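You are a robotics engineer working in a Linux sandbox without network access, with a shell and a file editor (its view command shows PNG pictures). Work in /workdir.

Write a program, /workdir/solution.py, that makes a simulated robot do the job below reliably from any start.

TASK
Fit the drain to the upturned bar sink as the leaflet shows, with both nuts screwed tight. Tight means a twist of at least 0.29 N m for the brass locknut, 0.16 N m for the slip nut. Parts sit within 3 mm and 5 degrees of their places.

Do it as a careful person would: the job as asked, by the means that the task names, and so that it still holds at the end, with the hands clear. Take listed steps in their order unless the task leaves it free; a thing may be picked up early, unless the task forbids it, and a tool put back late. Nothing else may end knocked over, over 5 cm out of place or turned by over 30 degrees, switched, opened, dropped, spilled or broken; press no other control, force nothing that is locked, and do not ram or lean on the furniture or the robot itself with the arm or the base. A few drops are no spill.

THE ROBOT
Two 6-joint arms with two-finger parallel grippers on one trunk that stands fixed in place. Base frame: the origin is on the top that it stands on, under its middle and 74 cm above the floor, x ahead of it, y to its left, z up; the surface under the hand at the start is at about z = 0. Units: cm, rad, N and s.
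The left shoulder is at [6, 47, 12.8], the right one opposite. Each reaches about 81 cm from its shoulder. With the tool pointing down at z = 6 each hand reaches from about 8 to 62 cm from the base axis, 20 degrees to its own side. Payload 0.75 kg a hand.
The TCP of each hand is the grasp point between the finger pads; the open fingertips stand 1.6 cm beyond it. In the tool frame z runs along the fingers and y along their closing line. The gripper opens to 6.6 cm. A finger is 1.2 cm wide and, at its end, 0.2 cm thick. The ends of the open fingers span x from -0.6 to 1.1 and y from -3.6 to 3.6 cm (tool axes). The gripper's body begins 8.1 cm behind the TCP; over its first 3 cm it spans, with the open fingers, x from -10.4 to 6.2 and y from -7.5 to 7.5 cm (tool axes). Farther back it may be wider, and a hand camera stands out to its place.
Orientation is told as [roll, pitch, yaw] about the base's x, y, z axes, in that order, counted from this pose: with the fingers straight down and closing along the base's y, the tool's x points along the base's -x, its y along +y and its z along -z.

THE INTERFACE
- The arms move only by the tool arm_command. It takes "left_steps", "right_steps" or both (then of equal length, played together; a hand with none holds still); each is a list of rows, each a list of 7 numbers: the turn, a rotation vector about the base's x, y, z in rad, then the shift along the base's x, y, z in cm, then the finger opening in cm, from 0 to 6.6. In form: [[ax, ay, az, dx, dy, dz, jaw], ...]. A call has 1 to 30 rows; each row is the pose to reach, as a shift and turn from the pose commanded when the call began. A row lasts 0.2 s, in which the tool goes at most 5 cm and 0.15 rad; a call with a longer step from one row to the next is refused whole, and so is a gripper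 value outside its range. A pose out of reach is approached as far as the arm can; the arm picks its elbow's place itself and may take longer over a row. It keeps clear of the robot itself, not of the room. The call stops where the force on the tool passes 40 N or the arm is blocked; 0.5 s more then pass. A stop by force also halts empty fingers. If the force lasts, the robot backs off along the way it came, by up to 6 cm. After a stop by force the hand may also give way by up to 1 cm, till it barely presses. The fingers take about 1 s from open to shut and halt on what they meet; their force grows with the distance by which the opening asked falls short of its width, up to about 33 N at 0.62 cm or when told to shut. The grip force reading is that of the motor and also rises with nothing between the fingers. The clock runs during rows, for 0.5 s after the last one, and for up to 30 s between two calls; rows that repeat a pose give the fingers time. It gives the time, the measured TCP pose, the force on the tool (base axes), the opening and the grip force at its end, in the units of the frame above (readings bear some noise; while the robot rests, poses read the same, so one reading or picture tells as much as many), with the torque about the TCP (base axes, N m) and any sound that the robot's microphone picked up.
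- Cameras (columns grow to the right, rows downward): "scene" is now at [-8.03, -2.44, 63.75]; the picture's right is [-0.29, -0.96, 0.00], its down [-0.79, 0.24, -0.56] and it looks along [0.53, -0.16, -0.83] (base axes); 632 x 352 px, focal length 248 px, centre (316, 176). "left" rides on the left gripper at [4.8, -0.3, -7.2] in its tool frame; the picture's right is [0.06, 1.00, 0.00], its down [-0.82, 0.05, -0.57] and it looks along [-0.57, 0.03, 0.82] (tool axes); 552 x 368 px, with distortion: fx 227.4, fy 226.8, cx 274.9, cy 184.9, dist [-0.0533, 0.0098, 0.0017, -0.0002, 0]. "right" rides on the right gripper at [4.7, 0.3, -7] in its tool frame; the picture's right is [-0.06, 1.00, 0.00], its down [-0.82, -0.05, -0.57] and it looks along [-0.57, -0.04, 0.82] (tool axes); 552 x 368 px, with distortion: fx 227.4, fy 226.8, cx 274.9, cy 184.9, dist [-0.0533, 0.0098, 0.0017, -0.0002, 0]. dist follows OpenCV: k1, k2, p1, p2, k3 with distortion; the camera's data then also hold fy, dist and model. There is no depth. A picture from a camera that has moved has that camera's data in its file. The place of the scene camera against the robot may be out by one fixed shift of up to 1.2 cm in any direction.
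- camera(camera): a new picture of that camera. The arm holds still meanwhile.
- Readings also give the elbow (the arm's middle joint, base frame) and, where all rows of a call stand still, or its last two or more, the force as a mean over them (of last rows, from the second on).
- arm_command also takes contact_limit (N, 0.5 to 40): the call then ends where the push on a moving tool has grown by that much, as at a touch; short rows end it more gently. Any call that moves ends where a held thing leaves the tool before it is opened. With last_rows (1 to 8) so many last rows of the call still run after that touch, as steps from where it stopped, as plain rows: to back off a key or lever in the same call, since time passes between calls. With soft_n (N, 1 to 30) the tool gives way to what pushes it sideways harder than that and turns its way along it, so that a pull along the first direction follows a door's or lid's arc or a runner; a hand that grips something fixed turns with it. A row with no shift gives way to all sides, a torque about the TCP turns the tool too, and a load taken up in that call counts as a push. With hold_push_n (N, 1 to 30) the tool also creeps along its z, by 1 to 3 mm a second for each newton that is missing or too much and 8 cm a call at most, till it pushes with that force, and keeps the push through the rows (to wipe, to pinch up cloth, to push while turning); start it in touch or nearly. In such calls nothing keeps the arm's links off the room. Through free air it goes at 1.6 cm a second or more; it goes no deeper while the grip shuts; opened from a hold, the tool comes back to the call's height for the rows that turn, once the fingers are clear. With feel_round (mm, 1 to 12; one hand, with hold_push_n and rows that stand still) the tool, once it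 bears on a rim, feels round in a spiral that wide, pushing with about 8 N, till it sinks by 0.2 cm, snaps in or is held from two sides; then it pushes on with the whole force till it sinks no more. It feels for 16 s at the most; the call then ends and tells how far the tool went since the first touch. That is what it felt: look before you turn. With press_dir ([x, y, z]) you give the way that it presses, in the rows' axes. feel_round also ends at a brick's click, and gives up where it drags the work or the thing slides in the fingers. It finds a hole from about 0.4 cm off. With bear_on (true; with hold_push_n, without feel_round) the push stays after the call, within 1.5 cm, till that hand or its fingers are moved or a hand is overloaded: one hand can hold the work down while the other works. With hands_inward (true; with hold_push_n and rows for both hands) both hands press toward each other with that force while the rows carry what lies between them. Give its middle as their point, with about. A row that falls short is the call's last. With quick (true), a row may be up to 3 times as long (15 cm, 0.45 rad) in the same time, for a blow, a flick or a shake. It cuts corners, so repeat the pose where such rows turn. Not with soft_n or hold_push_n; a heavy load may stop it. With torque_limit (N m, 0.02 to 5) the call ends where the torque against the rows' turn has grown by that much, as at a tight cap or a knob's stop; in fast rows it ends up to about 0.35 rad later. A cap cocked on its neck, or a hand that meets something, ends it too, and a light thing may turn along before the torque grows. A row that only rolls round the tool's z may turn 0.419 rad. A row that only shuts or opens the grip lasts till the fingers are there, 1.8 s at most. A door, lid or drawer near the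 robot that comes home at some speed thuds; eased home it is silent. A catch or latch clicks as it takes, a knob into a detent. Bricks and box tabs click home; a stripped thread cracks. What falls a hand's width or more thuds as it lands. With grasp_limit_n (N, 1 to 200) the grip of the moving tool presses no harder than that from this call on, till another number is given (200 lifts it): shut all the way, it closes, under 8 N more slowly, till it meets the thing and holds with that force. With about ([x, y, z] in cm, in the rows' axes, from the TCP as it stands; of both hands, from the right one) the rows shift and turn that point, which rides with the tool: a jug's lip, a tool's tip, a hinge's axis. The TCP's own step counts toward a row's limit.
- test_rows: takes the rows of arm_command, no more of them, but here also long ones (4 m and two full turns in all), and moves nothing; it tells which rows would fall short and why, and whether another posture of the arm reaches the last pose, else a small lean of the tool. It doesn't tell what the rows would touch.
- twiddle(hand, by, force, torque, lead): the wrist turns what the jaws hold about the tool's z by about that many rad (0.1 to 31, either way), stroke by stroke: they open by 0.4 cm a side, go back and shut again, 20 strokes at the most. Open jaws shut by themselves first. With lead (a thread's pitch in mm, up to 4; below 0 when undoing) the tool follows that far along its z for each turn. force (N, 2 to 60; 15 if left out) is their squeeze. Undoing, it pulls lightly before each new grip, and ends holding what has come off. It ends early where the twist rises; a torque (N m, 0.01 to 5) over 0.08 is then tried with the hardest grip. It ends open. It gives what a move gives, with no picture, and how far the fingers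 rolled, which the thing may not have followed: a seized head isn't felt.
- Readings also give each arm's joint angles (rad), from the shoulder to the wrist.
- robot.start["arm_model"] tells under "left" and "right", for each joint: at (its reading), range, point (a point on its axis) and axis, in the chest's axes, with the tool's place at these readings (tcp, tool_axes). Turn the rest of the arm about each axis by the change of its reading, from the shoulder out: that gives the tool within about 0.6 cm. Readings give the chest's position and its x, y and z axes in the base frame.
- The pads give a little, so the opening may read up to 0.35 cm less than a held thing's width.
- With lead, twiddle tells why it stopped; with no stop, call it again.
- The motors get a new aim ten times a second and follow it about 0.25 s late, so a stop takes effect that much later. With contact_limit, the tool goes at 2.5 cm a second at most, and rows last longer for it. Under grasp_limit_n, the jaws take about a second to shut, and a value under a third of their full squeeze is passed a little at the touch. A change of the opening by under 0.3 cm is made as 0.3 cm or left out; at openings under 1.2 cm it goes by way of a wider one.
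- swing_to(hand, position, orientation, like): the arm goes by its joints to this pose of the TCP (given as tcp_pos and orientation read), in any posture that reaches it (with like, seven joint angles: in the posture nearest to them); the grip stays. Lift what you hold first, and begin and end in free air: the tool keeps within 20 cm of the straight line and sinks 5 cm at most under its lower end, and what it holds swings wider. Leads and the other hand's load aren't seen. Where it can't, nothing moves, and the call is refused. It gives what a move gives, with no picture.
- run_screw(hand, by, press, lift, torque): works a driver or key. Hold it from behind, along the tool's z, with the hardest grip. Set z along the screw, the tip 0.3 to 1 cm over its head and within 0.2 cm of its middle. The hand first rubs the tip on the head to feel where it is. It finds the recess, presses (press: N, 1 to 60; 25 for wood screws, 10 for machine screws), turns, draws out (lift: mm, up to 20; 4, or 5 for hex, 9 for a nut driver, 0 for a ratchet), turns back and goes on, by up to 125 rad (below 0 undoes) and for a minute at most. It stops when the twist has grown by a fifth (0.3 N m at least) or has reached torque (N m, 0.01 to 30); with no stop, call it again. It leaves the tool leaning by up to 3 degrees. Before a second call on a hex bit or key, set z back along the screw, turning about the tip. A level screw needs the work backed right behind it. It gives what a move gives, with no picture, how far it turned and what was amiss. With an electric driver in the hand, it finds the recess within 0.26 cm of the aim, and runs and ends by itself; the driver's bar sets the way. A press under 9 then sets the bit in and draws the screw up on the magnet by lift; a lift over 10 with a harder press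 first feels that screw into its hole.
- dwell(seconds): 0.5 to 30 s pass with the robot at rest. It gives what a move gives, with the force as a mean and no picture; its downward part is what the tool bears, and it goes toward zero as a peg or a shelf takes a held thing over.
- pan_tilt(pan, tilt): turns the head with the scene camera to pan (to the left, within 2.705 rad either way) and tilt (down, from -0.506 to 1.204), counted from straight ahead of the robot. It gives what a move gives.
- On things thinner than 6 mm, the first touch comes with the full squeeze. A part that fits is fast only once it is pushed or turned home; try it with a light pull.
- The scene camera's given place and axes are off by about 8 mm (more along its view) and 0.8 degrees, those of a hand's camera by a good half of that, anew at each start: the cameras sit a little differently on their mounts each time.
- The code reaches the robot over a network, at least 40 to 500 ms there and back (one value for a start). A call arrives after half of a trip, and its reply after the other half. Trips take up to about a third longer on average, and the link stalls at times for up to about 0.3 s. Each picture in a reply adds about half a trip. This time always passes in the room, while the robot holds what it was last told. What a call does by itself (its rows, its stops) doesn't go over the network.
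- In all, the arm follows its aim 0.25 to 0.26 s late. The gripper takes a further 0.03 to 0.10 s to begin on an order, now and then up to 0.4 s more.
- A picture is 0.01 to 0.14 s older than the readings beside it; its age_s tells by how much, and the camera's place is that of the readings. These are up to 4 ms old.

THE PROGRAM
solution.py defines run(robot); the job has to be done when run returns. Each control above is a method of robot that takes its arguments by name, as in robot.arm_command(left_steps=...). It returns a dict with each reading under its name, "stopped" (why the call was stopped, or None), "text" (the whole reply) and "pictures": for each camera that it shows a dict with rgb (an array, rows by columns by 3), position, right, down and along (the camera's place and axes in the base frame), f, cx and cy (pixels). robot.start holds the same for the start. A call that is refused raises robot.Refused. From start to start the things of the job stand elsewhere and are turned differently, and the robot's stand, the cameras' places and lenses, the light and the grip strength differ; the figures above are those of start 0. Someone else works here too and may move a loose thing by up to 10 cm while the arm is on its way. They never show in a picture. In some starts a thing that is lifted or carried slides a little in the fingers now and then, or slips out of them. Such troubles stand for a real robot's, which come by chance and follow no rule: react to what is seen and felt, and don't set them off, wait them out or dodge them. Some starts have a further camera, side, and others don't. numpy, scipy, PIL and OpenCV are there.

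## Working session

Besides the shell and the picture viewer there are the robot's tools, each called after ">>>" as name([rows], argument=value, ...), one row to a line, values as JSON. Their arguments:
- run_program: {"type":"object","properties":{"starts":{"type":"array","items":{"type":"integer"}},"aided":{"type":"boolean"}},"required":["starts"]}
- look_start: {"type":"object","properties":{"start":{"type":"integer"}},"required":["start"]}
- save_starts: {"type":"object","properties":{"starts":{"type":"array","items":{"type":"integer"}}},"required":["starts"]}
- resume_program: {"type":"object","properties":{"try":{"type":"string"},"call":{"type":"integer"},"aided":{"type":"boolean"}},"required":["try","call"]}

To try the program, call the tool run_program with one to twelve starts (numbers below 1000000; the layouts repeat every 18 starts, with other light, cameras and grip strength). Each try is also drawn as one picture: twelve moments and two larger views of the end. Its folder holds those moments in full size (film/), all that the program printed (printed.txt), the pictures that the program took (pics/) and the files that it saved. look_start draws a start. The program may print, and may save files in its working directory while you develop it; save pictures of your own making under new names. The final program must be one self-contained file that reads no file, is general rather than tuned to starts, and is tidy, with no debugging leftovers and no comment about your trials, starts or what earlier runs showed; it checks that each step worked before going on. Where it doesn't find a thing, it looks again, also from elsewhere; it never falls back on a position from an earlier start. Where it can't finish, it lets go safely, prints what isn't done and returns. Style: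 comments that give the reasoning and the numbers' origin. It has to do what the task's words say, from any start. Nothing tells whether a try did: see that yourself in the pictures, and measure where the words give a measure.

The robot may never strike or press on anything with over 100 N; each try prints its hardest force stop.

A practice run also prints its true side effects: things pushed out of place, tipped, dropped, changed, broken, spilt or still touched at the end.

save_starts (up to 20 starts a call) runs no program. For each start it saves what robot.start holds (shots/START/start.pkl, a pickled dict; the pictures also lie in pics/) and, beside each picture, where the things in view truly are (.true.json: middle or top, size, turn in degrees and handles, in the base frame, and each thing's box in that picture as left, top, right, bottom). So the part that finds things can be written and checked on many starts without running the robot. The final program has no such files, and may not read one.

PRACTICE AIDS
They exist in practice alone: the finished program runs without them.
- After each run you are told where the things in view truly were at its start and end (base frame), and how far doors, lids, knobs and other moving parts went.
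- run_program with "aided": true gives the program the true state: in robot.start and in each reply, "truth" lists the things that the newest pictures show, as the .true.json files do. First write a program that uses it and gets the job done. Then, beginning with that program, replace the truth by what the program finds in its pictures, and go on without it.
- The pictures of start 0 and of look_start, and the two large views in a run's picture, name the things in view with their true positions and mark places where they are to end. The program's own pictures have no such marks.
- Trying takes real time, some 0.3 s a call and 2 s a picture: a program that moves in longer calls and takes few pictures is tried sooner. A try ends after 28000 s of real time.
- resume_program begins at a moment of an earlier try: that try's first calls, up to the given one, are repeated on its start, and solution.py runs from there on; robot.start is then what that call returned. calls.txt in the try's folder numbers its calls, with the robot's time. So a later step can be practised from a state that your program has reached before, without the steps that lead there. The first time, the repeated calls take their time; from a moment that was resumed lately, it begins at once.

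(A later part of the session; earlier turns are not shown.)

View /workdir/tmp/m.png

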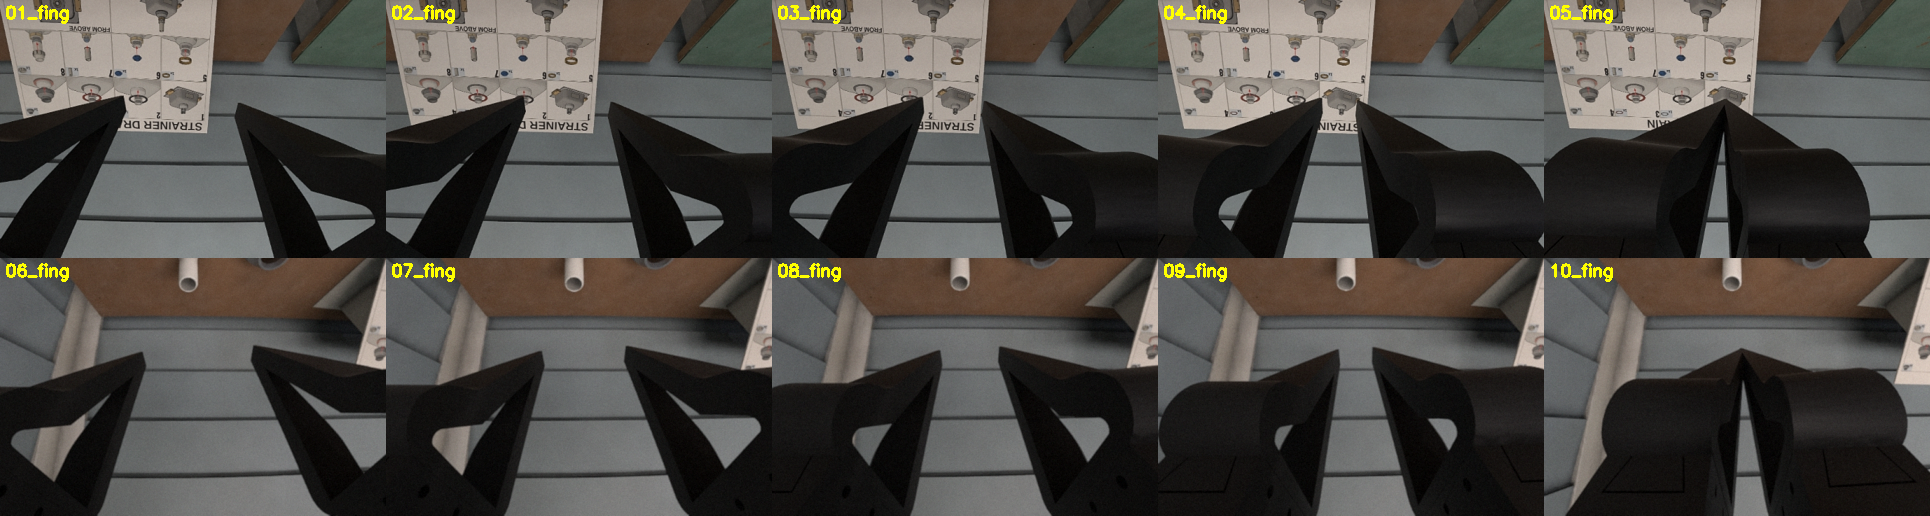

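View /workdir/tmp/m2.png

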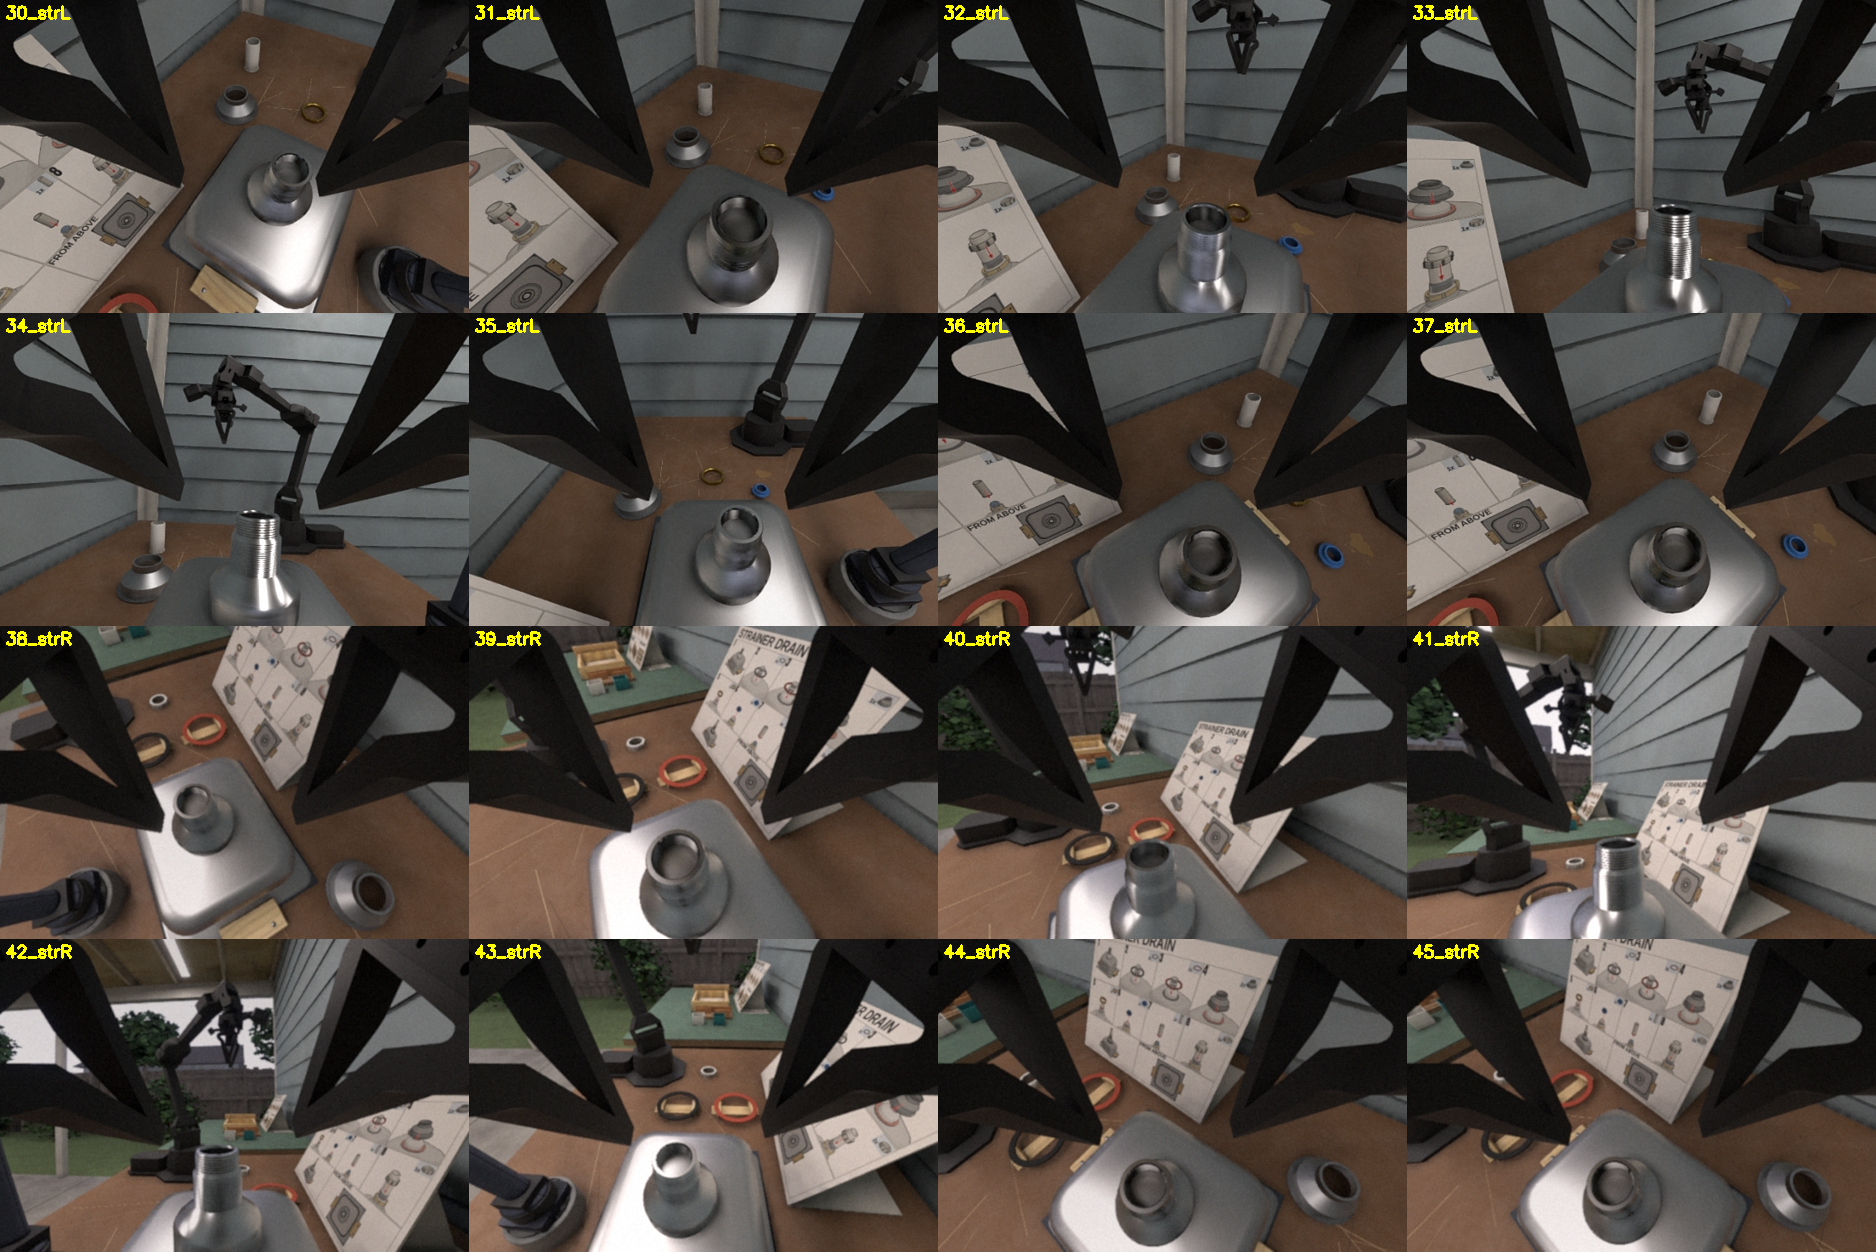

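```bash
cd /workdir; cat > dev/geo.py <<'EOF'
import numpy as np, cv2, pickle
from scipy.spatial.transform import Rotation as Rot
R0 = np.diag([-1., 1., -1.])
def rpy2R(o): return Rot.from_euler('xyz', o).as_matrix() @ R0
def rv2R(v): return Rot.from_rotvec(v).as_matrix()
def R2rv(R): return Rot.from_matrix(R).as_rotvec()
def ortho(R):
    u,_,v=np.linalg.svd(R); return u@v
K=np.array([[227.4,0,274.9],[0,226.8,184.9],[0,0,1]]); D=np.array([-0.0533,0.0098,0.0017,-0.0002,0])
def proj(P):
    P=np.asarray(P,float)
    x=P[...,0]/P[...,2]; y=P[...,1]/P[...,2]; r2=x*x+y*y
    k=1+D[0]*r2+D[1]*r2*r2
    return np.stack([K[0,0]*(x*k+2*D[2]*x*y+D[3]*(r2+2*x*x))+K[0,2], K[1,1]*(y*k+D[2]*(r2+2*y*y)+2*D[3]*x*y)+K[1,2]],-1)
def rays(uv):
    n=cv2.undistortPoints(np.asarray(uv,float).reshape(-1,1,2),K,D).reshape(-1,2)
    return np.c_[n,np.ones(len(n))]
def campose(pic): return ortho(np.c_[pic['right'],pic['down'],pic['along']]), np.array(pic['position'],float)
def tool(e):
    s=e['side']; return rpy2R(e['r'][s+'_orientation']), np.array(e['r'][s+'_tcp_pos'],float)
EOF
cat > dev/sfm.py <<'EOF'
import sys; sys.path.insert(0,'/workdir/dev')
from geo import *
from scipy.optimize import least_squares
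from scipy.sparse import lil_matrix
run=sys.argv[1]
d=pickle.load(open(f'/workdir/runs/{run}/log.pkl','rb')); L=d['log']
use=[i for i,e in enumerate(L) if e['tag']!='fing' or e['r'][e['side']+'_opening']>6]
sift=cv2.SIFT_create(contrastThreshold=0.012,edgeThreshold=12)
F={}
for i in use:
    e=L[i]; g=cv2.cvtColor(e['pic']['rgb'],cv2.COLOR_RGB2GRAY)
    st=np.stack([cv2.cvtColor(L[j]['pic']['rgb'],cv2.COLOR_RGB2GRAY) for j in use if L[j]['side']==e['side']])
    m=(np.percentile(st,85,axis=0)>55).astype(np.uint8)
    m=cv2.erode(m,np.ones((13,13),np.uint8))
    kp,de=sift.detectAndCompute(cv2.GaussianBlur(g,(0,0),0.6),m*255)
    de=np.sqrt(de/de.sum(1,keepdims=True))
    F[i]=(np.array([k.pt for k in kp])-0.25,de)
bf=cv2.BFMatcher()
par={}
def find(a):
    while par.setdefault(a,a)!=a: par[a]=par[par[a]]; a=par[a]
    return a
pairs=[]
for a in use:
  for b in use:
    if b<=a: continue
    m=bf.knnMatch(F[a][1],F[b][1],k=2)
    m=[x for x,y in m if x.distance<0.72*y.distance]
    if len(m)<15: continue
    ia=np.array([x.queryIdx for x in m]); ib=np.array([x.trainIdx for x in m])
    ra,rb=rays(F[a][0][ia]),rays(F[b][0][ib])
    E,inl=cv2.findEssentialMat(ra[:,:2],rb[:,:2],np.eye(3),cv2.USAC_MAGSAC,0.999,0.8/227)
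    if E is None or inl.sum()<15 or inl.mean()<0.4: continue
    inl=inl.ravel()>0
    pairs.append((a,b,ia[inl],ib[inl]))
    for x,y in zip(ia[inl],ib[inl]): par[find((a,x))]=find((b,y))
tr={}
for k in list(par): tr.setdefault(find(k),[]).append(k)
tracks=[t for t in tr.values() if len(t)>=3 and len({k[0] for k in t})==len(t)]
print(len(pairs),len(tracks))
pickle.dump((use,F,tracks),open(f'/workdir/tmp/tracks_{run}.pkl','wb'))
import collections
print(sorted(collections.Counter(k[0] for t in tracks for k in t).items()))
EOF
time python3 dev/sfm.py 005_start1; time python3 dev/sfm.py 005_start14
python3 -c "
import pickle
d=pickle.load(open('/workdir/runs/005_start1/log.pkl','rb'))['log']
print(d[36]['r']['text'])
for i,e in enumerate(d): s=e['side']; print(i,e['tag'],s,e['r'][s+'_tcp_pos'],e['r'][s+'_orientation'],e['r'][s+'_joint angles'],e['r']['stopped'])
"
```

```text
321 1217
[(0, 225), (10, 213), (11, 259), (12, 221), (13, 98), (14, 224), (15, 255), (16, 211), (17, 130), (18, 77), (19, 178), (20, 231), (21, 258), (22, 209), (23, 157), (24, 222), (25, 274), (26, 226), (27, 209), (28, 229), (29, 130), (30, 89), (31, 59), (32, 39), (33, 28), (35, 131), (36, 136), (37, 161), (38, 166), (39, 132), (40, 119), (41, 126), (42, 113), (43, 218), (44, 216), (45, 33), (46, 87), (47, 93), (48, 29), (49, 86), (50, 38), (53, 14), (55, 8)]
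299 1153
[(0, 165), (10, 210), (11, 215), (12, 190), (13, 88), (14, 185), (15, 251), (16, 186), (17, 101), (18, 43), (19, 119), (20, 180), (21, 219), (22, 166), (23, 151), (24, 171), (25, 228), (26, 168), (27, 182), (28, 145), (29, 80), (30, 29), (31, 22), (32, 20), (33, 37), (34, 1), (35, 51), (36, 49), (37, 149), (38, 247), (39, 200), (40, 107), (41, 110), (42, 75), (43, 250), (44, 252), (45, 37), (46, 92), (47, 126), (48, 39), (49, 123), (50, 41), (51, 27), (52, 17), (53, 1), (54, 1), (55, 18), (56, 16), (57, 1)]
t: 83.6
left_tcp_pos: [24.58, 1.04, 28.55]
left_orientation: [-0.014, -0.03, -0.675]
left_contact_force: [0.5, 1.6, 0.1]
left_wrist_torque: [-0.02, -0.02, 0.05]
left_opening: 6.59
left_grasp_force: 0.0
left_joint angles: [1.187, 0.733, 0.0, 0.22, -0.002, 2.157, 0.51]
left_elbow: [15.22, 24.31, 31.1]
left hand out of reach, approached as far as the arm can: row 1 (row 1: joint 5 at its end (1 is at the shoulder); short by 0.5 cm and 0.052 rad)
right_tcp_pos: [27.95, -35.0, 32.97]
right_orientation: [0.0, 0.005, -0.009]
right_contact_force: [-1.1, -0.6, 0.0]
right_wrist_torque: [0.02, -0.02, -0.05]
right_opening: 6.57
right_grasp_force: 0.0
right_joint angles: [0.497, -0.302, 0.0, 1.543, 0.003, 1.906, 0.506]
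right_elbow: [3.1, -48.62, 43.19]
left joints allow a turn about the tool's z of: [3.491, -2.443]
chest position: [0.0, 0.02, 12.81]
chest axes: [[1.0, 0.0, 0.0], [0.0, 1.0, 0.0], [0.0, 0.0, 1.0]]
head pan, tilt: [0.187, 1.14]
0 fing left [27.83, 40.08, 33.13] [0.004, -0.705, -0.019] [0.649, -0.787, 0.0, 2.014, -0.407, 1.335, 0.607] None
1 fing left [27.83, 40.08, 33.1] [0.004, -0.705, -0.019] [0.649, -0.787, 0.0, 2.014, -0.407, 1.335, 0.607] None
2 fing left [27.84, 40.08, 33.06] [0.004, -0.705, -0.019] [0.649, -0.787, 0.0, 2.014, -0.407, 1.335, 0.607] None
3 fing left [27.82, 40.06, 33.02] [0.0, -0.702, -0.016] [0.648, -0.787, 0.0, 2.016, -0.401, 1.335, 0.607] None
4 fing left [27.89, 40.09, 33.06] [0.002, -0.707, -0.017] [0.648, -0.789, 0.0, 2.016, -0.405, 1.332, 0.607] None
5 fing right [28.25, -34.99, 33.24] [-0.003, -0.709, 0.005] [0.915, -0.66, 0.0, 1.951, -0.55, 1.398, 0.878] None
6 fing right [28.27, -34.99, 33.19] [0.0, -0.711, 0.002] [0.915, -0.661, 0.0, 1.955, -0.552, 1.393, 0.883] None
7 fing right [28.26, -35.04, 33.26] [0.002, -0.716, 0.002] [0.915, -0.665, 0.0, 1.957, -0.553, 1.391, 0.883] None
8 fing right [28.25, -35.03, 33.24] [0.004, -0.716, 0.0] [0.916, -0.665, 0.0, 1.957, -0.553, 1.391, 0.885] None
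9 fing right [28.25, -35.03, 33.23] [0.004, -0.714, 0.0] [0.916, -0.665, 0.0, 1.958, -0.553, 1.391, 0.885] None
10 roll left [24.71, 30.77, 24.35] [-0.007, -0.005, 0.0] [0.712, -0.372, 0.0, 1.897, 0.002, 1.609, 0.712] None
11 roll left [24.6, 30.62, 24.11] [-0.005, -0.009, -0.791] [0.717, -0.372, 0.0, 1.904, 0.007, 1.602, -0.073] None
12 roll left [24.5, 30.6, 24.1] [-0.003, -0.01, -1.59] [0.717, -0.372, 0.0, 1.904, 0.01, 1.606, -0.873] None
13 roll left [24.45, 30.67, 24.01] [-0.004, -0.012, -2.39] [0.714, -0.368, 0.0, 1.904, 0.012, 1.611, -1.676] None
14 roll left [24.56, 30.76, 23.99] [-0.005, -0.004, -1.604] [0.714, -0.368, 0.0, 1.904, 0.005, 1.609, -0.89] None
15 roll left [24.51, 30.78, 23.88] [0.0, 0.012, -0.808] [0.721, -0.363, 0.0, 1.904, -0.002, 1.614, -0.087] None
16 roll left [24.59, 30.44, 23.86] [0.011, -0.006, 0.007] [0.735, -0.361, 0.0, 1.904, -0.01, 1.604, 0.74] None
17 roll left [24.5, 30.49, 23.84] [0.01, -0.023, 0.808] [0.745, -0.36, 0.0, 1.904, -0.023, 1.607, 1.552] None
18 roll left [24.41, 30.41, 23.83] [-0.012, -0.03, 1.595] [0.756, -0.36, 0.0, 1.902, -0.03, 1.609, 2.349] None
19 shift left [24.54, 30.38, 16.19] [-0.014, 0.012, -1.182] [0.726, -0.325, 0.0, 2.131, 0.007, 1.354, -0.457] None
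20 shift left [24.39, 30.66, 20.93] [-0.014, 0.024, -1.196] [0.724, -0.353, 0.0, 1.993, 0.002, 1.529, -0.471] None
21 shift left [28.25, 30.49, 22.09] [0.002, -0.007, -1.209] [0.639, -0.274, 0.0, 1.887, 0.002, 1.524, -0.571] None
22 shift left [21.05, 30.33, 22.07] [0.008, -0.01, -1.202] [0.84, -0.452, 0.0, 2.035, -0.003, 1.546, -0.363] None
23 shift left [20.43, 38.33, 21.97] [0.003, -0.004, -1.194] [0.541, -0.644, 0.0, 2.162, 0.0, 1.62, -0.654] None
24 shift left [24.3, 27.17, 21.37] [-0.007, 0.014, -1.204] [0.826, -0.283, 0.0, 1.918, 0.0, 1.522, -0.38] None
25 tilt left [24.69, 30.01, 22.07] [0.145, -0.005, -1.203] [0.843, -0.391, 0.0, 1.995, -0.136, 1.484, -0.351] None
26 tilt left [24.22, 30.67, 21.64] [-0.138, 0.004, -1.192] [0.635, -0.33, 0.0, 1.957, 0.115, 1.592, -0.559] None
27 tilt left [24.57, 30.58, 21.8] [-0.009, 0.146, -1.206] [0.768, -0.276, 0.0, 1.906, -0.056, 1.649, -0.44] None
28 tilt left [24.7, 30.29, 22.0] [0.004, -0.293, -1.197] [0.604, -0.527, 0.0, 2.117, 0.164, 1.307, -0.618] None
29 strL left [24.32, 6.09, 30.2] [0.003, 0.105, -1.07] [1.148, 0.555, 0.0, 0.494, 0.005, 2.197, 0.079] None
30 strL left [23.84, 1.03, 26.17] [0.002, -0.148, -1.101] [1.208, 0.412, 0.0, 0.888, -0.017, 1.695, 0.101] None
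31 strL left [21.75, 5.4, 27.62] [0.005, -0.571, -1.103] [1.244, -0.072, 0.0, 1.599, -0.094, 1.051, 0.166] None
32 strL left [20.09, 8.65, 24.73] [0.005, -0.969, -1.098] [1.306, -0.346, 0.0, 2.152, -0.45, 0.414, 0.536] None
33 strL left [24.29, 9.88, 24.27] [-0.038, -0.968, -1.574] [0.826, -0.222, 0.0, 2.056, 0.976, 0.789, -1.304] None
34 strL left [24.96, 3.76, 29.43] [-0.002, -0.271, -1.616] [1.101, 0.271, 0.0, 1.011, 0.133, 1.625, -0.492] None
35 strL left [24.66, 0.93, 28.45] [-0.016, -0.033, -0.628] [1.187, 0.73, 0.0, 0.23, -0.003, 2.147, 0.555] None
36 strL left [24.58, 1.04, 28.55] [-0.014, -0.03, -0.675] [1.187, 0.733, 0.0, 0.22, -0.002, 2.157, 0.51] None
37 strR right [24.13, -6.09, 30.28] [0.002, 0.101, 1.086] [1.15, 0.545, 0.0, 0.51, 0.009, 2.187, 0.068] None
38 strR right [23.98, -0.92, 26.18] [0.002, -0.15, 1.101] [1.204, 0.417, 0.0, 0.88, -0.012, 1.696, 0.098] None
39 strR right [21.74, -5.39, 27.73] [0.0, -0.571, 1.098] [1.246, -0.07, 0.0, 1.595, -0.093, 1.054, 0.169] None
40 strR right [20.16, -8.71, 24.62] [-0.008, -0.965, 1.101] [1.302, -0.344, 0.0, 2.152, -0.44, 0.417, 0.522] None
41 strR right [24.18, -9.88, 24.29] [0.037, -0.969, 1.578] [0.827, -0.225, 0.0, 2.058, 0.976, 0.789, -1.304] None
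42 strR right [25.11, -3.79, 29.37] [0.0, -0.272, 1.609] [1.1, 0.271, 0.0, 1.014, 0.131, 1.62, -0.489] None
43 strR right [24.69, -1.01, 28.49] [0.014, -0.031, 0.63] [1.187, 0.723, 0.0, 0.239, -0.005, 2.145, 0.553] None
44 strR right [24.69, -1.08, 28.44] [0.009, -0.029, 0.672] [1.187, 0.728, 0.0, 0.234, -0.007, 2.15, 0.51] None
45 roll right [29.87, -29.8, 27.43] [0.003, -0.009, 0.012] [0.627, -0.213, 0.0, 1.648, -0.002, 1.696, 0.613] None
46 roll right [29.69, -29.99, 27.46] [0.012, -0.005, 0.808] [0.613, -0.215, 0.0, 1.651, 0.014, 1.705, -0.194] None
47 roll right [29.58, -30.14, 27.47] [0.017, -0.014, 1.607] [0.606, -0.215, 0.0, 1.651, 0.021, 1.714, -0.998] None
48 roll right [29.58, -30.12, 27.4] [0.009, -0.04, 2.407] [0.597, -0.209, 0.0, 1.648, 0.037, 1.721, -1.806] None
49 roll right [29.67, -30.27, 27.41] [0.024, -0.007, 1.611] [0.602, -0.209, 0.0, 1.646, 0.019, 1.723, -1.007] None
50 roll right [30.01, -30.03, 27.17] [-0.021, 0.0, 0.004] [0.627, -0.199, 0.0, 1.644, -0.017, 1.709, 0.62] None
51 roll right [29.9, -29.98, 27.07] [-0.028, -0.021, -0.789] [0.635, -0.195, 0.0, 1.644, -0.024, 1.716, 1.421] None
52 roll right [29.98, -30.02, 26.99] [-0.002, -0.056, -1.599] [0.644, -0.185, 0.0, 1.637, -0.042, 1.726, 2.238] None
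53 shift right [20.27, -29.83, 25.41] [0.012, 0.019, -0.01] [0.857, -0.442, 0.0, 1.916, 0.023, 1.672, 0.869] None
54 shift right [19.71, -39.95, 20.19] [0.009, 0.005, 0.003] [0.463, -0.691, 0.0, 2.248, 0.01, 1.588, 0.457] None
55 shift right [34.54, -39.99, 19.43] [-0.003, 0.014, 0.002] [0.241, -0.197, 0.0, 1.902, 0.0, 1.452, 0.237] None
56 shift right [40.34, -25.23, 24.83] [-0.005, -0.004, 0.009] [0.567, 0.168, 0.0, 1.29, -0.007, 1.686, 0.559] None
57 shift right [15.45, -19.76, 25.35] [-0.012, -0.012, -0.005] [1.248, -0.225, 0.0, 1.733, -0.016, 1.644, 1.251] None
real	0m26.602s
user	0m35.817s
sys	0m0.905s

real	0m25.729s
user	0m34.296s
sys	0m0.866s
```

```bash
cd /workdir; cat > dev/ba.py <<'EOF'
import sys; sys.path.insert(0,'/workdir/dev')
from geo import *
import scipy.sparse as sp, scipy.sparse.linalg as spl
run=sys.argv[1]
d=pickle.load(open(f'/workdir/runs/{run}/log.pkl','rb')); L=d['log']
use,F,tracks=pickle.load(open(f'/workdir/tmp/tracks_{run}.pkl','rb'))
idx={i:k for k,i in enumerate(use)}
Rc0=np.array([campose(L[i]['pic'])[0] for i in use]); C0=np.array([campose(L[i]['pic'])[1] for i in use])
Rc=Rc0.copy(); C=C0.copy()
ci=np.array([idx[k[0]] for t in tracks for k in t]); pi=np.array([n for n,t in enumerate(tracks) for k in t]); uv=np.array([F[k[0]][0][k[1]] for t in tracks for k in t])
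ry=rays(uv); ry/=np.linalg.norm(ry,axis=1)[:,None]
def tri():
    dd=np.einsum('nij,nj->ni',Rc[ci],ry); M=np.eye(3)-dd[:,:,None]*dd[:,None,:]
    A=np.zeros((len(tracks),3,3)); b=np.zeros((len(tracks),3)); np.add.at(A,pi,M); np.add.at(b,pi,np.einsum('nij,nj->ni',M,C[ci]))
    X0=np.zeros((len(tracks),3)); X0[pi]=C[ci]+40*dd
    return np.linalg.solve(A+1e-3*np.eye(3),(b+1e-3*X0)[...,None])[...,0]
X=tri()
def res(Rc,C,X):
    P=np.einsum('nji,nj->ni',Rc[ci],X[pi]-C[ci]); P[:,2]=np.maximum(P[:,2],3); return proj(P)-uv
nc=len(use); npnt=len(X); N=len(ci)
for it,s in enumerate([20]*4+[8]*4+[3]*4+[1.5]*4+[0.6]*10):
    r=res(Rc,C,X); e=np.linalg.norm(r,axis=1); w=1/(1+(e/s)**2)/ (s/1.5)
    J=np.zeros((N,2,9))
    for k in range(3):
        v=np.eye(3)[k]
        J[:,:,k]=(res(rv2R(v*1e-5)@Rc,C,X)-r)/1e-5; J[:,:,6+k]=(res(Rc,C,X+v*1e-4)-r)/1e-4; J[:,:,3+k]=-J[:,:,6+k]
    cols=np.c_[ci[:,None]*6+np.arange(6), nc*6+pi[:,None]*3+np.arange(3)]
    Js=sp.csr_matrix(((J*w[:,None,None]).ravel(),(np.repeat(np.arange(2*N),9),np.repeat(cols[:,None,:],2,1).ravel())),shape=(2*N,nc*6+npnt*3))
    pw=np.r_[np.tile([1/0.1**2]*3+[1/0.7**2]*3,nc),np.full(npnt*3,1e-3)]
    pr=np.r_[np.c_[R2rv(Rc@Rc0.transpose(0,2,1)),C-C0].ravel(),np.zeros(npnt*3)]
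    dx=-spl.spsolve((Js.T@Js+sp.diags(pw)).tocsc(),Js.T@(r*w[:,None]).ravel()+pw*pr)
    dc=dx[:nc*6].reshape(nc,6); Rc=rv2R(dc[:,:3])@Rc; C=C+dc[:,3:]; X=X+dx[nc*6:].reshape(-1,3)
    if it in (3,7,11): X=tri()
e=np.linalg.norm(res(Rc,C,X),axis=1); print(np.median(e),(e<1).mean())
np.set_printoptions(precision=2,suppress=True,linewidth=200)
for k,i in enumerate(use):
    Rt,pt=tool(L[i]); dR=Rc[k]@Rc0[k].T
    tcp=C[k]+dR@(pt-C0[k])
    print(i,L[i]['tag'],L[i]['side'][0],((ci==k)&(e<1)).sum(),'dR',np.degrees(R2rv(dR)),'dC',C[k]-C0[k],'dTCP',tcp-pt,'q',np.array(L[i]['r'][L[i]['side']+'_joint angles'])[[0,1,3,4,5,6]])
pickle.dump(dict(use=use,Rc=Rc,C=C,X=X,ci=ci,pi=pi,uv=uv,e=e),open(f'/workdir/tmp/ba_{run}.pkl','wb'))
EOF
time python3 dev/ba.py 005_start1;  python3 dev/ba.py 005_start14
```

```text
0.2534237699782046 0.8049394368412773
0 fing l 192 dR [ 2.1   0.66 -0.34] dC [-0.24  0.39  0.33] dTCP [-0.27  0.43  0.24] q [ 0.65 -0.79  2.01 -0.41  1.33  0.61]
5 fing r 0 dR [0. 0. 0.] dC [0. 0. 0.] dTCP [ 0. -0.  0.] q [ 0.92 -0.66  1.95 -0.55  1.4   0.88]
10 roll l 173 dR [ 1.34  0.74 -1.14] dC [-0.28  0.58  0.08] dTCP [-0.37  0.65  0.02] q [ 0.71 -0.37  1.9   0.    1.61  0.71]
11 roll l 214 dR [ 1.13  0.07 -1.06] dC [ 0.02  0.24 -0.09] dTCP [-0.04  0.32 -0.16] q [ 0.72 -0.37  1.9   0.01  1.6  -0.07]
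12 roll l 181 dR [ 0.77  0.06 -1.11] dC [ 0.18 -0.33 -0.07] dTCP [ 0.08 -0.24 -0.13] q [ 0.72 -0.37  1.9   0.01  1.61 -0.87]
13 roll l 67 dR [ 0.86  0.75 -1.33] dC [ 0.2  -1.05 -0.04] dTCP [ 0.03 -0.87 -0.05] q [ 0.71 -0.37  1.9   0.01  1.61 -1.68]
14 roll l 196 dR [ 0.8   0.08 -1.19] dC [ 0.19 -0.34 -0.05] dTCP [ 0.08 -0.24 -0.12] q [ 0.71 -0.37  1.9   0.01  1.61 -0.89]
15 roll l 209 dR [ 1.21  0.14 -1.03] dC [ 0.02  0.18 -0.03] dTCP [-0.06  0.27 -0.1 ] q [ 0.72 -0.36  1.9  -0.    1.61 -0.09]
16 roll l 165 dR [ 1.29  0.59 -1.17] dC [-0.35  0.57  0.03] dTCP [-0.42  0.64 -0.02] q [ 0.73 -0.36  1.9  -0.01  1.6   0.74]
17 roll l 101 dR [ 1.06  0.81 -1.32] dC [-1.    0.57 -0.07] dTCP [-1.02  0.63 -0.04] q [ 0.74 -0.36  1.9  -0.02  1.61  1.55]
18 roll l 60 dR [ 0.83  0.89 -1.26] dC [-1.3   0.03 -0.16] dTCP [-1.3   0.14 -0.09] q [ 0.76 -0.36  1.9  -0.03  1.61  2.35]
19 shift l 130 dR [ 1.03  0.05 -1.11] dC [ 0.09  0.   -0.02] dTCP [ 0.   0.1 -0.1] q [ 0.73 -0.33  2.13  0.01  1.35 -0.46]
20 shift l 186 dR [ 1.01  0.02 -1.07] dC [ 0.09 -0.06 -0.1 ] dTCP [ 0.01  0.03 -0.18] q [ 0.72 -0.35  1.99  0.    1.53 -0.47]
21 shift l 205 dR [ 0.97  0.08 -1.08] dC [ 0.12 -0.01 -0.06] dTCP [ 0.03  0.08 -0.13] q [ 0.64 -0.27  1.89  0.    1.52 -0.57]
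22 shift l 158 dR [ 1.06 -0.07 -1.07] dC [ 0.17 -0.11 -0.03] dTCP [ 0.09 -0.02 -0.11] q [ 0.84 -0.45  2.04 -0.    1.55 -0.36]
23 shift l 121 dR [ 0.99  0.12 -0.98] dC [ 0.14 -0.15  0.07] dTCP [ 0.05 -0.06 -0.01] q [ 0.54 -0.64  2.16  0.    1.62 -0.65]
24 shift l 176 dR [ 1.03 -0.04 -1.08] dC [ 0.14 -0.05 -0.1 ] dTCP [ 0.06  0.05 -0.17] q [ 0.83 -0.28  1.92  0.    1.52 -0.38]
25 tilt l 213 dR [ 1.21 -0.02 -1.01] dC [ 0.15 -0.07  0.05] dTCP [ 0.08  0.03 -0.04] q [ 0.84 -0.39  2.   -0.14  1.48 -0.35]
26 tilt l 191 dR [ 0.87  0.01 -1.08] dC [ 0.1  -0.09 -0.16] dTCP [ 0.01  0.   -0.23] q [ 0.64 -0.33  1.96  0.12  1.59 -0.56]
27 tilt l 167 dR [ 0.91  0.3  -1.21] dC [ 0.18  0.02 -0.04] dTCP [ 0.07  0.11 -0.1 ] q [ 0.77 -0.28  1.91 -0.06  1.65 -0.44]
28 tilt l 178 dR [ 1.14 -0.31 -0.86] dC [ 0.13 -0.12 -0.04] dTCP [ 0.07 -0.05 -0.14] q [ 0.6  -0.53  2.12  0.16  1.31 -0.62]
29 strL l 101 dR [ 1.17  0.5  -0.94] dC [ 0.52  0.01 -0.15] dTCP [ 0.4   0.13 -0.24] q [1.15 0.56 0.49 0.01 2.2  0.08]
30 strL l 53 dR [ 1.21  0.13 -1.01] dC [ 0.42  0.15 -0.21] dTCP [ 0.31  0.23 -0.32] q [ 1.21  0.41  0.89 -0.02  1.7   0.1 ]
31 strL l 41 dR [ 1.35 -0.71 -0.56] dC [ 0.31 -0.02 -0.2 ] dTCP [ 0.29  0.03 -0.32] q [ 1.24 -0.07  1.6  -0.09  1.05  0.17]
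32 strL l 27 dR [ 1.09 -0.8  -0.25] dC [ 0.42  0.12 -0.05] dTCP [ 0.39  0.11 -0.13] q [ 1.31 -0.35  2.15 -0.45  0.41  0.54]
33 strL l 18 dR [ 0.6  -1.12  0.28] dC [-0.14 -0.64 -0.13] dTCP [-0.09 -0.63 -0.22] q [ 0.83 -0.22  2.06  0.98  0.79 -1.3 ]
34 strL l 0 dR [0. 0. 0.] dC [0. 0. 0.] dTCP [0. 0. 0.] q [ 1.1   0.27  1.01  0.13  1.62 -0.49]
35 strL l 103 dR [ 1.24  0.31 -0.92] dC [ 0.29  0.42 -0.27] dTCP [ 0.21  0.51 -0.35] q [ 1.19  0.73  0.23 -0.    2.15  0.56]
36 strL l 111 dR [ 1.21  0.25 -0.85] dC [ 0.32  0.38 -0.3 ] dTCP [ 0.24  0.47 -0.38] q [ 1.19  0.73  0.22 -0.    2.16  0.51]
37 strR r 132 dR [1.28 0.77 4.09] dC [0.16 0.15 0.32] dTCP [-0.2   0.47  0.37] q [1.15 0.55 0.51 0.01 2.19 0.07]
38 strR r 150 dR [ 0.98 -0.23  4.08] dC [0.06 0.04 0.33] dTCP [-0.29  0.34  0.43] q [ 1.2   0.42  0.88 -0.01  1.7   0.1 ]
39 strR r 112 dR [ 0.18 -1.76  3.49] dC [-0.14 -0.17  0.41] dTCP [-0.47  0.07  0.55] q [ 1.25 -0.07  1.59 -0.09  1.05  0.17]
40 strR r 100 dR [-0.25 -2.57  2.61] dC [-0.16 -0.29  0.31] dTCP [-0.5  -0.1   0.46] q [ 1.3  -0.34  2.15 -0.44  0.42  0.52]
41 strR r 104 dR [ 1.05 -3.53  1.81] dC [0.06 0.06 0.24] dTCP [-0.22  0.05  0.39] q [ 0.83 -0.23  2.06  0.98  0.79 -1.3 ]
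42 strR r 93 dR [ 1.17 -0.9   4.01] dC [-0.08  0.37  0.31] dTCP [-0.45  0.48  0.45] q [ 1.1   0.27  1.01  0.13  1.62 -0.49]
43 strR r 195 dR [1.19 0.16 4.19] dC [ 0.13 -0.21  0.37] dTCP [-0.11  0.23  0.42] q [ 1.19  0.72  0.24 -0.01  2.15  0.55]
44 strR r 186 dR [1.16 0.19 4.12] dC [ 0.1  -0.17  0.39] dTCP [-0.15  0.25  0.44] q [ 1.19  0.73  0.23 -0.01  2.15  0.51]
45 roll r 28 dR [ 1.42 -0.61  4.02] dC [-0.38 -0.62 -0.21] dTCP [-0.32 -0.1  -0.15] q [ 0.63 -0.21  1.65 -0.    1.7   0.61]
46 roll r 62 dR [ 1.23 -0.51  4.06] dC [-0.07 -0.08 -0.15] dTCP [-0.26  0.31 -0.04] q [ 0.61 -0.21  1.65  0.01  1.71 -0.19]
47 roll r 74 dR [ 1.26 -0.27  4.19] dC [-0.01  0.46 -0.17] dTCP [-0.34  0.6  -0.06] q [ 0.61 -0.21  1.65  0.02  1.71 -1.  ]
48 roll r 24 dR [ 1.16 -0.33  4.09] dC [-0.54  0.81 -0.13] dTCP [-0.75  0.69 -0.08] q [ 0.6  -0.21  1.65  0.04  1.72 -1.81]
49 roll r 71 dR [ 1.15 -0.29  4.15] dC [-0.04  0.53 -0.08] dTCP [-0.36  0.66  0.02] q [ 0.6  -0.21  1.65  0.02  1.72 -1.01]
50 roll r 31 dR [ 1.44 -0.5   4.08] dC [-0.38 -0.63 -0.22] dTCP [-0.31 -0.11 -0.18] q [ 0.63 -0.2   1.64 -0.02  1.71  0.62]
51 roll r 0 dR [0. 0. 0.] dC [0. 0. 0.] dTCP [0. 0. 0.] q [ 0.64 -0.2   1.64 -0.02  1.72  1.42]
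52 roll r 0 dR [0. 0. 0.] dC [0. 0. 0.] dTCP [ 0. -0. -0.] q [ 0.64 -0.18  1.64 -0.04  1.73  2.24]
53 shift r 11 dR [ 0.72 -0.83  4.94] dC [ 0.43 -0.34 -0.16] dTCP [ 0.54  0.16 -0.09] q [ 0.86 -0.44  1.92  0.02  1.67  0.87]
54 shift r 0 dR [0. 0. 0.] dC [0. 0. 0.] dTCP [ 0.  0. -0.] q [ 0.46 -0.69  2.25  0.01  1.59  0.46]
55 shift r 7 dR [1.08 0.27 3.6 ] dC [-0.01 -0.54  0.23] dTCP [-0.04 -0.11  0.21] q [ 0.24 -0.2   1.9   0.    1.45  0.24]
56 shift r 0 dR [0. 0. 0.] dC [0. 0. 0.] dTCP [ 0.  0. -0.] q [ 0.57  0.17  1.29 -0.01  1.69  0.56]
57 shift r 0 dR [0. 0. 0.] dC [0. 0. 0.] dTCP [0. 0. 0.] q [ 1.25 -0.23  1.73 -0.02  1.64  1.25]
0.21385482024217267 0.8240458699157857
0 fing l 139 dR [-2.17  0.68  3.01] dC [ 0.66 -0.25 -0.09] dTCP [ 0.61  0.08 -0.21] q [ 0.64 -0.79  2.02 -0.4   1.34  0.61]
5 fing r 0 dR [0. 0. 0.] dC [0. 0. 0.] dTCP [0. 0. 0.] q [ 0.92 -0.66  1.95 -0.55  1.4   0.89]
10 roll l 172 dR [0.   0.73 3.8 ] dC [ 0.73 -0.17  0.06] dTCP [0.61 0.15 0.  ] q [ 0.6  -0.24  1.78 -0.    1.59  0.59]
11 roll l 176 dR [-0.51  1.09  3.72] dC [ 0.09 -0.2   0.07] dTCP [ 0.15 -0.04  0.03] q [ 0.6  -0.23  1.79  0.01  1.59 -0.19]
12 roll l 154 dR [-0.54  1.53  3.75] dC [-0.5   0.14 -0.04] dTCP [-0.38  0.08 -0.  ] q [ 0.6  -0.23  1.79  0.01  1.6  -0.99]
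13 roll l 54 dR [-0.23  2.08  3.67] dC [-0.55  0.76 -0.15] dTCP [-0.58  0.51 -0.01] q [ 0.59 -0.23  1.79  0.03  1.6  -1.8 ]
14 roll l 159 dR [-0.49  1.53  3.84] dC [-0.51  0.12  0.03] dTCP [-0.38  0.06  0.07] q [ 0.59 -0.23  1.78  0.01  1.61 -1.01]
15 roll l 201 dR [-0.45  1.03  3.78] dC [ 0.09 -0.23  0.06] dTCP [ 0.16 -0.07  0.03] q [ 0.59 -0.22  1.78  0.01  1.61 -0.2 ]
16 roll l 146 dR [0.07 0.82 3.78] dC [ 0.76 -0.09  0.07] dTCP [0.61 0.23 0.01] q [ 0.62 -0.23  1.78 -0.01  1.59  0.62]
17 roll l 77 dR [0.63 0.79 3.8 ] dC [ 1.11  0.44 -0.03] dTCP [ 0.74  0.72 -0.03] q [ 0.63 -0.23  1.78 -0.02  1.6   1.42]
18 roll l 29 dR [0.7  0.73 3.7 ] dC [ 0.73  1.21 -0.15] dTCP [ 0.31  1.26 -0.08] q [ 0.64 -0.22  1.78 -0.04  1.61  2.24]
19 shift l 95 dR [-0.36  1.3   4.54] dC [ 0.06 -0.03  0.  ] dTCP [ 0.22  0.08 -0.02] q [ 0.61 -0.19  2.    0.01  1.35 -0.58]
20 shift l 143 dR [-0.5   1.29  4.11] dC [-0.12 -0.04 -0.03] dTCP [ 0.    0.03 -0.04] q [ 0.61 -0.21  1.88  0.    1.51 -0.59]
21 shift l 181 dR [-0.83  1.25  3.95] dC [-0.17 -0.07  0.11] dTCP [-0.03 -0.04  0.12] q [ 0.54 -0.14  1.75  0.    1.52 -0.66]
22 shift l 126 dR [-0.25  1.38  4.01] dC [-0.21 -0.07 -0.18] dTCP [-0.08  0.05 -0.21] q [ 0.69 -0.34  1.94 -0.    1.53 -0.51]
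23 shift l 115 dR [-1.23  0.88  4.02] dC [-0.36 -0.34 -0.25] dTCP [-0.17 -0.34 -0.19] q [ 0.43 -0.5   2.07 -0.    1.56 -0.77]
24 shift l 132 dR [-0.08  1.34  4.05] dC [-0.13 -0.01 -0.04] dTCP [-0.01  0.11 -0.08] q [ 0.71 -0.16  1.8   0.    1.52 -0.49]
25 tilt l 182 dR [-0.6   1.18  4.22] dC [-0.12  0.09 -0.27] dTCP [ 0.02  0.23 -0.29] q [ 0.71 -0.27  1.89 -0.13  1.45 -0.48]
26 tilt l 127 dR [-0.43  1.4   3.78] dC [-0.19 -0.18  0.21] dTCP [-0.07 -0.16  0.22] q [ 0.53 -0.2   1.83  0.11  1.6  -0.66]
27 tilt l 141 dR [-0.15  0.92  4.19] dC [-0.2   0.03 -0.02] dTCP [-0.08  0.12 -0.04] q [ 0.66 -0.15  1.79 -0.07  1.64 -0.55]
28 tilt l 113 dR [-1.39  1.99  3.38] dC [-0.08 -0.36  0.09] dTCP [ 0.08 -0.33  0.14] q [ 0.49 -0.38  2.01  0.18  1.29 -0.74]
29 strL l 62 dR [1.87 0.43 2.42] dC [ 0.02 -0.04 -0.28] dTCP [ 0.1   0.3  -0.41] q [ 1.07  0.53  0.52 -0.01  2.17  0.  ]
30 strL l 28 dR [1.46 1.14 2.94] dC [ 0.19 -0.08 -0.45] dTCP [ 0.29  0.24 -0.63] q [ 1.11  0.54  0.68 -0.01  1.8   0.01]
31 strL l 16 dR [0.83 2.29 3.5 ] dC [-0.06 -0.34 -0.51] dTCP [ 0.2  -0.05 -0.77] q [ 1.12 -0.01  1.53 -0.01  1.06  0.01]
32 strL l 15 dR [0.29 3.28 3.14] dC [ 0.63  0.26 -0.29] dTCP [ 1.01  0.5  -0.58] q [ 1.12 -0.28  2.1  -0.05  0.36  0.05]
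33 strL l 31 dR [-1.26  3.4   1.14] dC [-0.08 -0.13  0.69] dTCP [ 0.08 -0.13  0.86] q [ 0.7  -0.11  1.93  1.    0.88 -1.38]
34 strL l 1 dR [2.23 0.51 1.43] dC [ 0.01  0.01 -0.02] dTCP [ 0.11  0.24 -0.26] q [ 1.    0.4   0.82  0.15  1.71 -0.58]
35 strL l 43 dR [1.81 0.71 2.19] dC [ 0.21 -0.01 -0.46] dTCP [ 0.29  0.32 -0.63] q [1.07 0.71 0.25 0.02 2.07 0.14]
36 strL l 39 dR [1.85 0.71 2.2 ] dC [ 0.21 -0.03 -0.44] dTCP [ 0.28  0.32 -0.61] q [1.08 0.71 0.25 0.02 2.07 0.14]
37 strR r 132 dR [ 1.96 -1.15 -0.66] dC [-0.24 -0.05  0.31] dTCP [-0.05  0.18  0.47] q [ 1.07  0.54  0.5  -0.    2.19 -0.  ]
38 strR r 222 dR [ 2.06 -0.88 -0.9 ] dC [-0.09  0.04  0.46] dTCP [0.09 0.22 0.69] q [ 1.11  0.53  0.71 -0.    1.76  0.01]
39 strR r 187 dR [ 2.28 -0.53 -1.25] dC [-0.27 -0.1   0.22] dTCP [-0.08 -0.05  0.54] q [ 1.11 -0.01  1.53 -0.01  1.05  0.01]
40 strR r 96 dR [ 2.31 -0.37 -1.72] dC [-0.13 -0.11  0.03] dTCP [ 0.1  -0.25  0.36] q [ 1.11 -0.29  2.1  -0.06  0.37  0.07]
41 strR r 95 dR [ 2.19 -0.91 -2.1 ] dC [ 0.04 -0.33  0.29] dTCP [ 0.35 -0.34  0.62] q [ 0.71 -0.11  1.93  1.01  0.88 -1.39]
42 strR r 68 dR [ 2.23 -0.91 -0.95] dC [-0.22 -0.19  0.55] dTCP [-0.02  0.02  0.81] q [ 1.    0.39  0.83  0.15  1.7  -0.57]
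43 strR r 237 dR [ 1.99 -1.02 -0.62] dC [-0.11 -0.04  0.53] dTCP [0.05 0.15 0.75] q [1.08 0.69 0.29 0.02 2.04 0.13]
44 strR r 228 dR [ 1.96 -1.08 -0.57] dC [-0.14  0.03  0.58] dTCP [0.03 0.23 0.8 ] q [1.08 0.72 0.24 0.02 2.08 0.12]
45 roll r 30 dR [ 1.61 -1.35 -1.41] dC [-0.15  0.46 -0.1 ] dTCP [0.01 0.54 0.01] q [ 0.64 -0.21  1.65 -0.01  1.7   0.61]
46 roll r 77 dR [ 2.37 -1.42 -1.08] dC [-0.22 -0.1  -0.15] dTCP [0.02 0.13 0.08] q [ 0.63 -0.21  1.65  0.    1.71 -0.18]
47 roll r 108 dR [ 2.42 -1.8  -1.15] dC [-0.45 -0.12 -0.1 ] dTCP [-0.13  0.17  0.12] q [ 0.62 -0.21  1.65  0.02  1.71 -0.99]
48 roll r 30 dR [ 2.65 -1.48 -1.09] dC [-0.25 -0.26 -0.  ] dTCP [-0.    0.13  0.08] q [ 0.61 -0.21  1.65  0.03  1.71 -1.79]
49 roll r 104 dR [ 2.42 -1.75 -1.13] dC [-0.42 -0.14 -0.08] dTCP [-0.11  0.16  0.13] q [ 0.61 -0.21  1.65  0.02  1.72 -1.  ]
50 roll r 26 dR [ 2.48 -0.93 -1.14] dC [ 0.12 -0.1  -0.02] dTCP [0.23 0.11 0.04] q [ 0.63 -0.2   1.65 -0.02  1.71  0.62]
51 roll r 19 dR [ 2.2  -1.43 -1.26] dC [-0.11  0.06 -0.16] dTCP [-0.02  0.26 -0.24] q [ 0.64 -0.19  1.64 -0.03  1.72  1.43]
52 roll r 14 dR [ 2.18 -1.08 -1.11] dC [-0.07  0.01 -0.01] dTCP [-0.03  0.28 -0.21] q [ 0.65 -0.19  1.64 -0.04  1.72  2.23]
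53 shift r 1 dR [0.05 0.11 0.01] dC [-0.  0.  0.] dTCP [-0.02  0.01 -0.01] q [ 0.87 -0.43  1.91  0.01  1.67  0.89]
54 shift r 1 dR [ 0.17 -0.89 -0.38] dC [0.03 0.   0.  ] dTCP [ 0.14 -0.01  0.08] q [ 0.45 -0.69  2.25  0.01  1.59  0.44]
55 shift r 14 dR [ 2.16 -1.59 -1.5 ] dC [ 0.28  0.35 -0.2 ] dTCP [ 0.48  0.5  -0.08] q [ 0.24 -0.2   1.9   0.01  1.45  0.24]
56 shift r 12 dR [ 1.71 -1.09 -2.84] dC [0.21 0.21 0.17] dTCP [0.33 0.19 0.25] q [ 0.56  0.17  1.3  -0.01  1.68  0.56]
57 shift r 1 dR [-0.18  0.94 -0.27] dC [-0.02 -0.01 -0.  ] dTCP [-0.14 -0.05 -0.08] q [ 1.25 -0.22  1.73 -0.01  1.64  1.26]
real	0m31.328s
user	0m30.197s
sys	0m1.256s
```

```bash
cd /workdir; python3 - <<'EOF'
import cv2,numpy as np
def crop(f,x,y,w,h,s):
    im=cv2.imread(f)[::-1,::-1]
    c=cv2.resize(im[y:y+h,x:x+w],None,fx=s,fy=s,interpolation=cv2.INTER_CUBIC)
    return np.clip(255*(c/255.)**0.75,0,255).astype(np.uint8)
r='runs/004_start5/'
a=[crop(r+'10_str.png',195,208,120,120,4),crop(r+'11_str.png',205,240,120,120,4),crop(r+'12_str.png',205,238,120,120,4),crop(r+'13_str.png',210,230,120,120,4)]
b=[crop(r+'05_slip.png',230,190,120,120,4),crop(r+'06_slip.png',220,210,120,120,4),crop(r+'20_lock.png',215,205,120,120,4),crop(r+'21_lock.png',215,205,120,120,4)]
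c=[crop(r+'18_wash.png',220,190,120,120,4),crop(r+'19_wash.png',220,200,120,120,4),crop(r+'16_cup.png',200,200,160,160,3),crop(r+'15_tail.png',200,180,160,160,3)]
cv2.imwrite('tmp/m.png',np.vstack([np.hstack(x) for x in (a,b,c)]))
EOF
```

```text
(no output)
```

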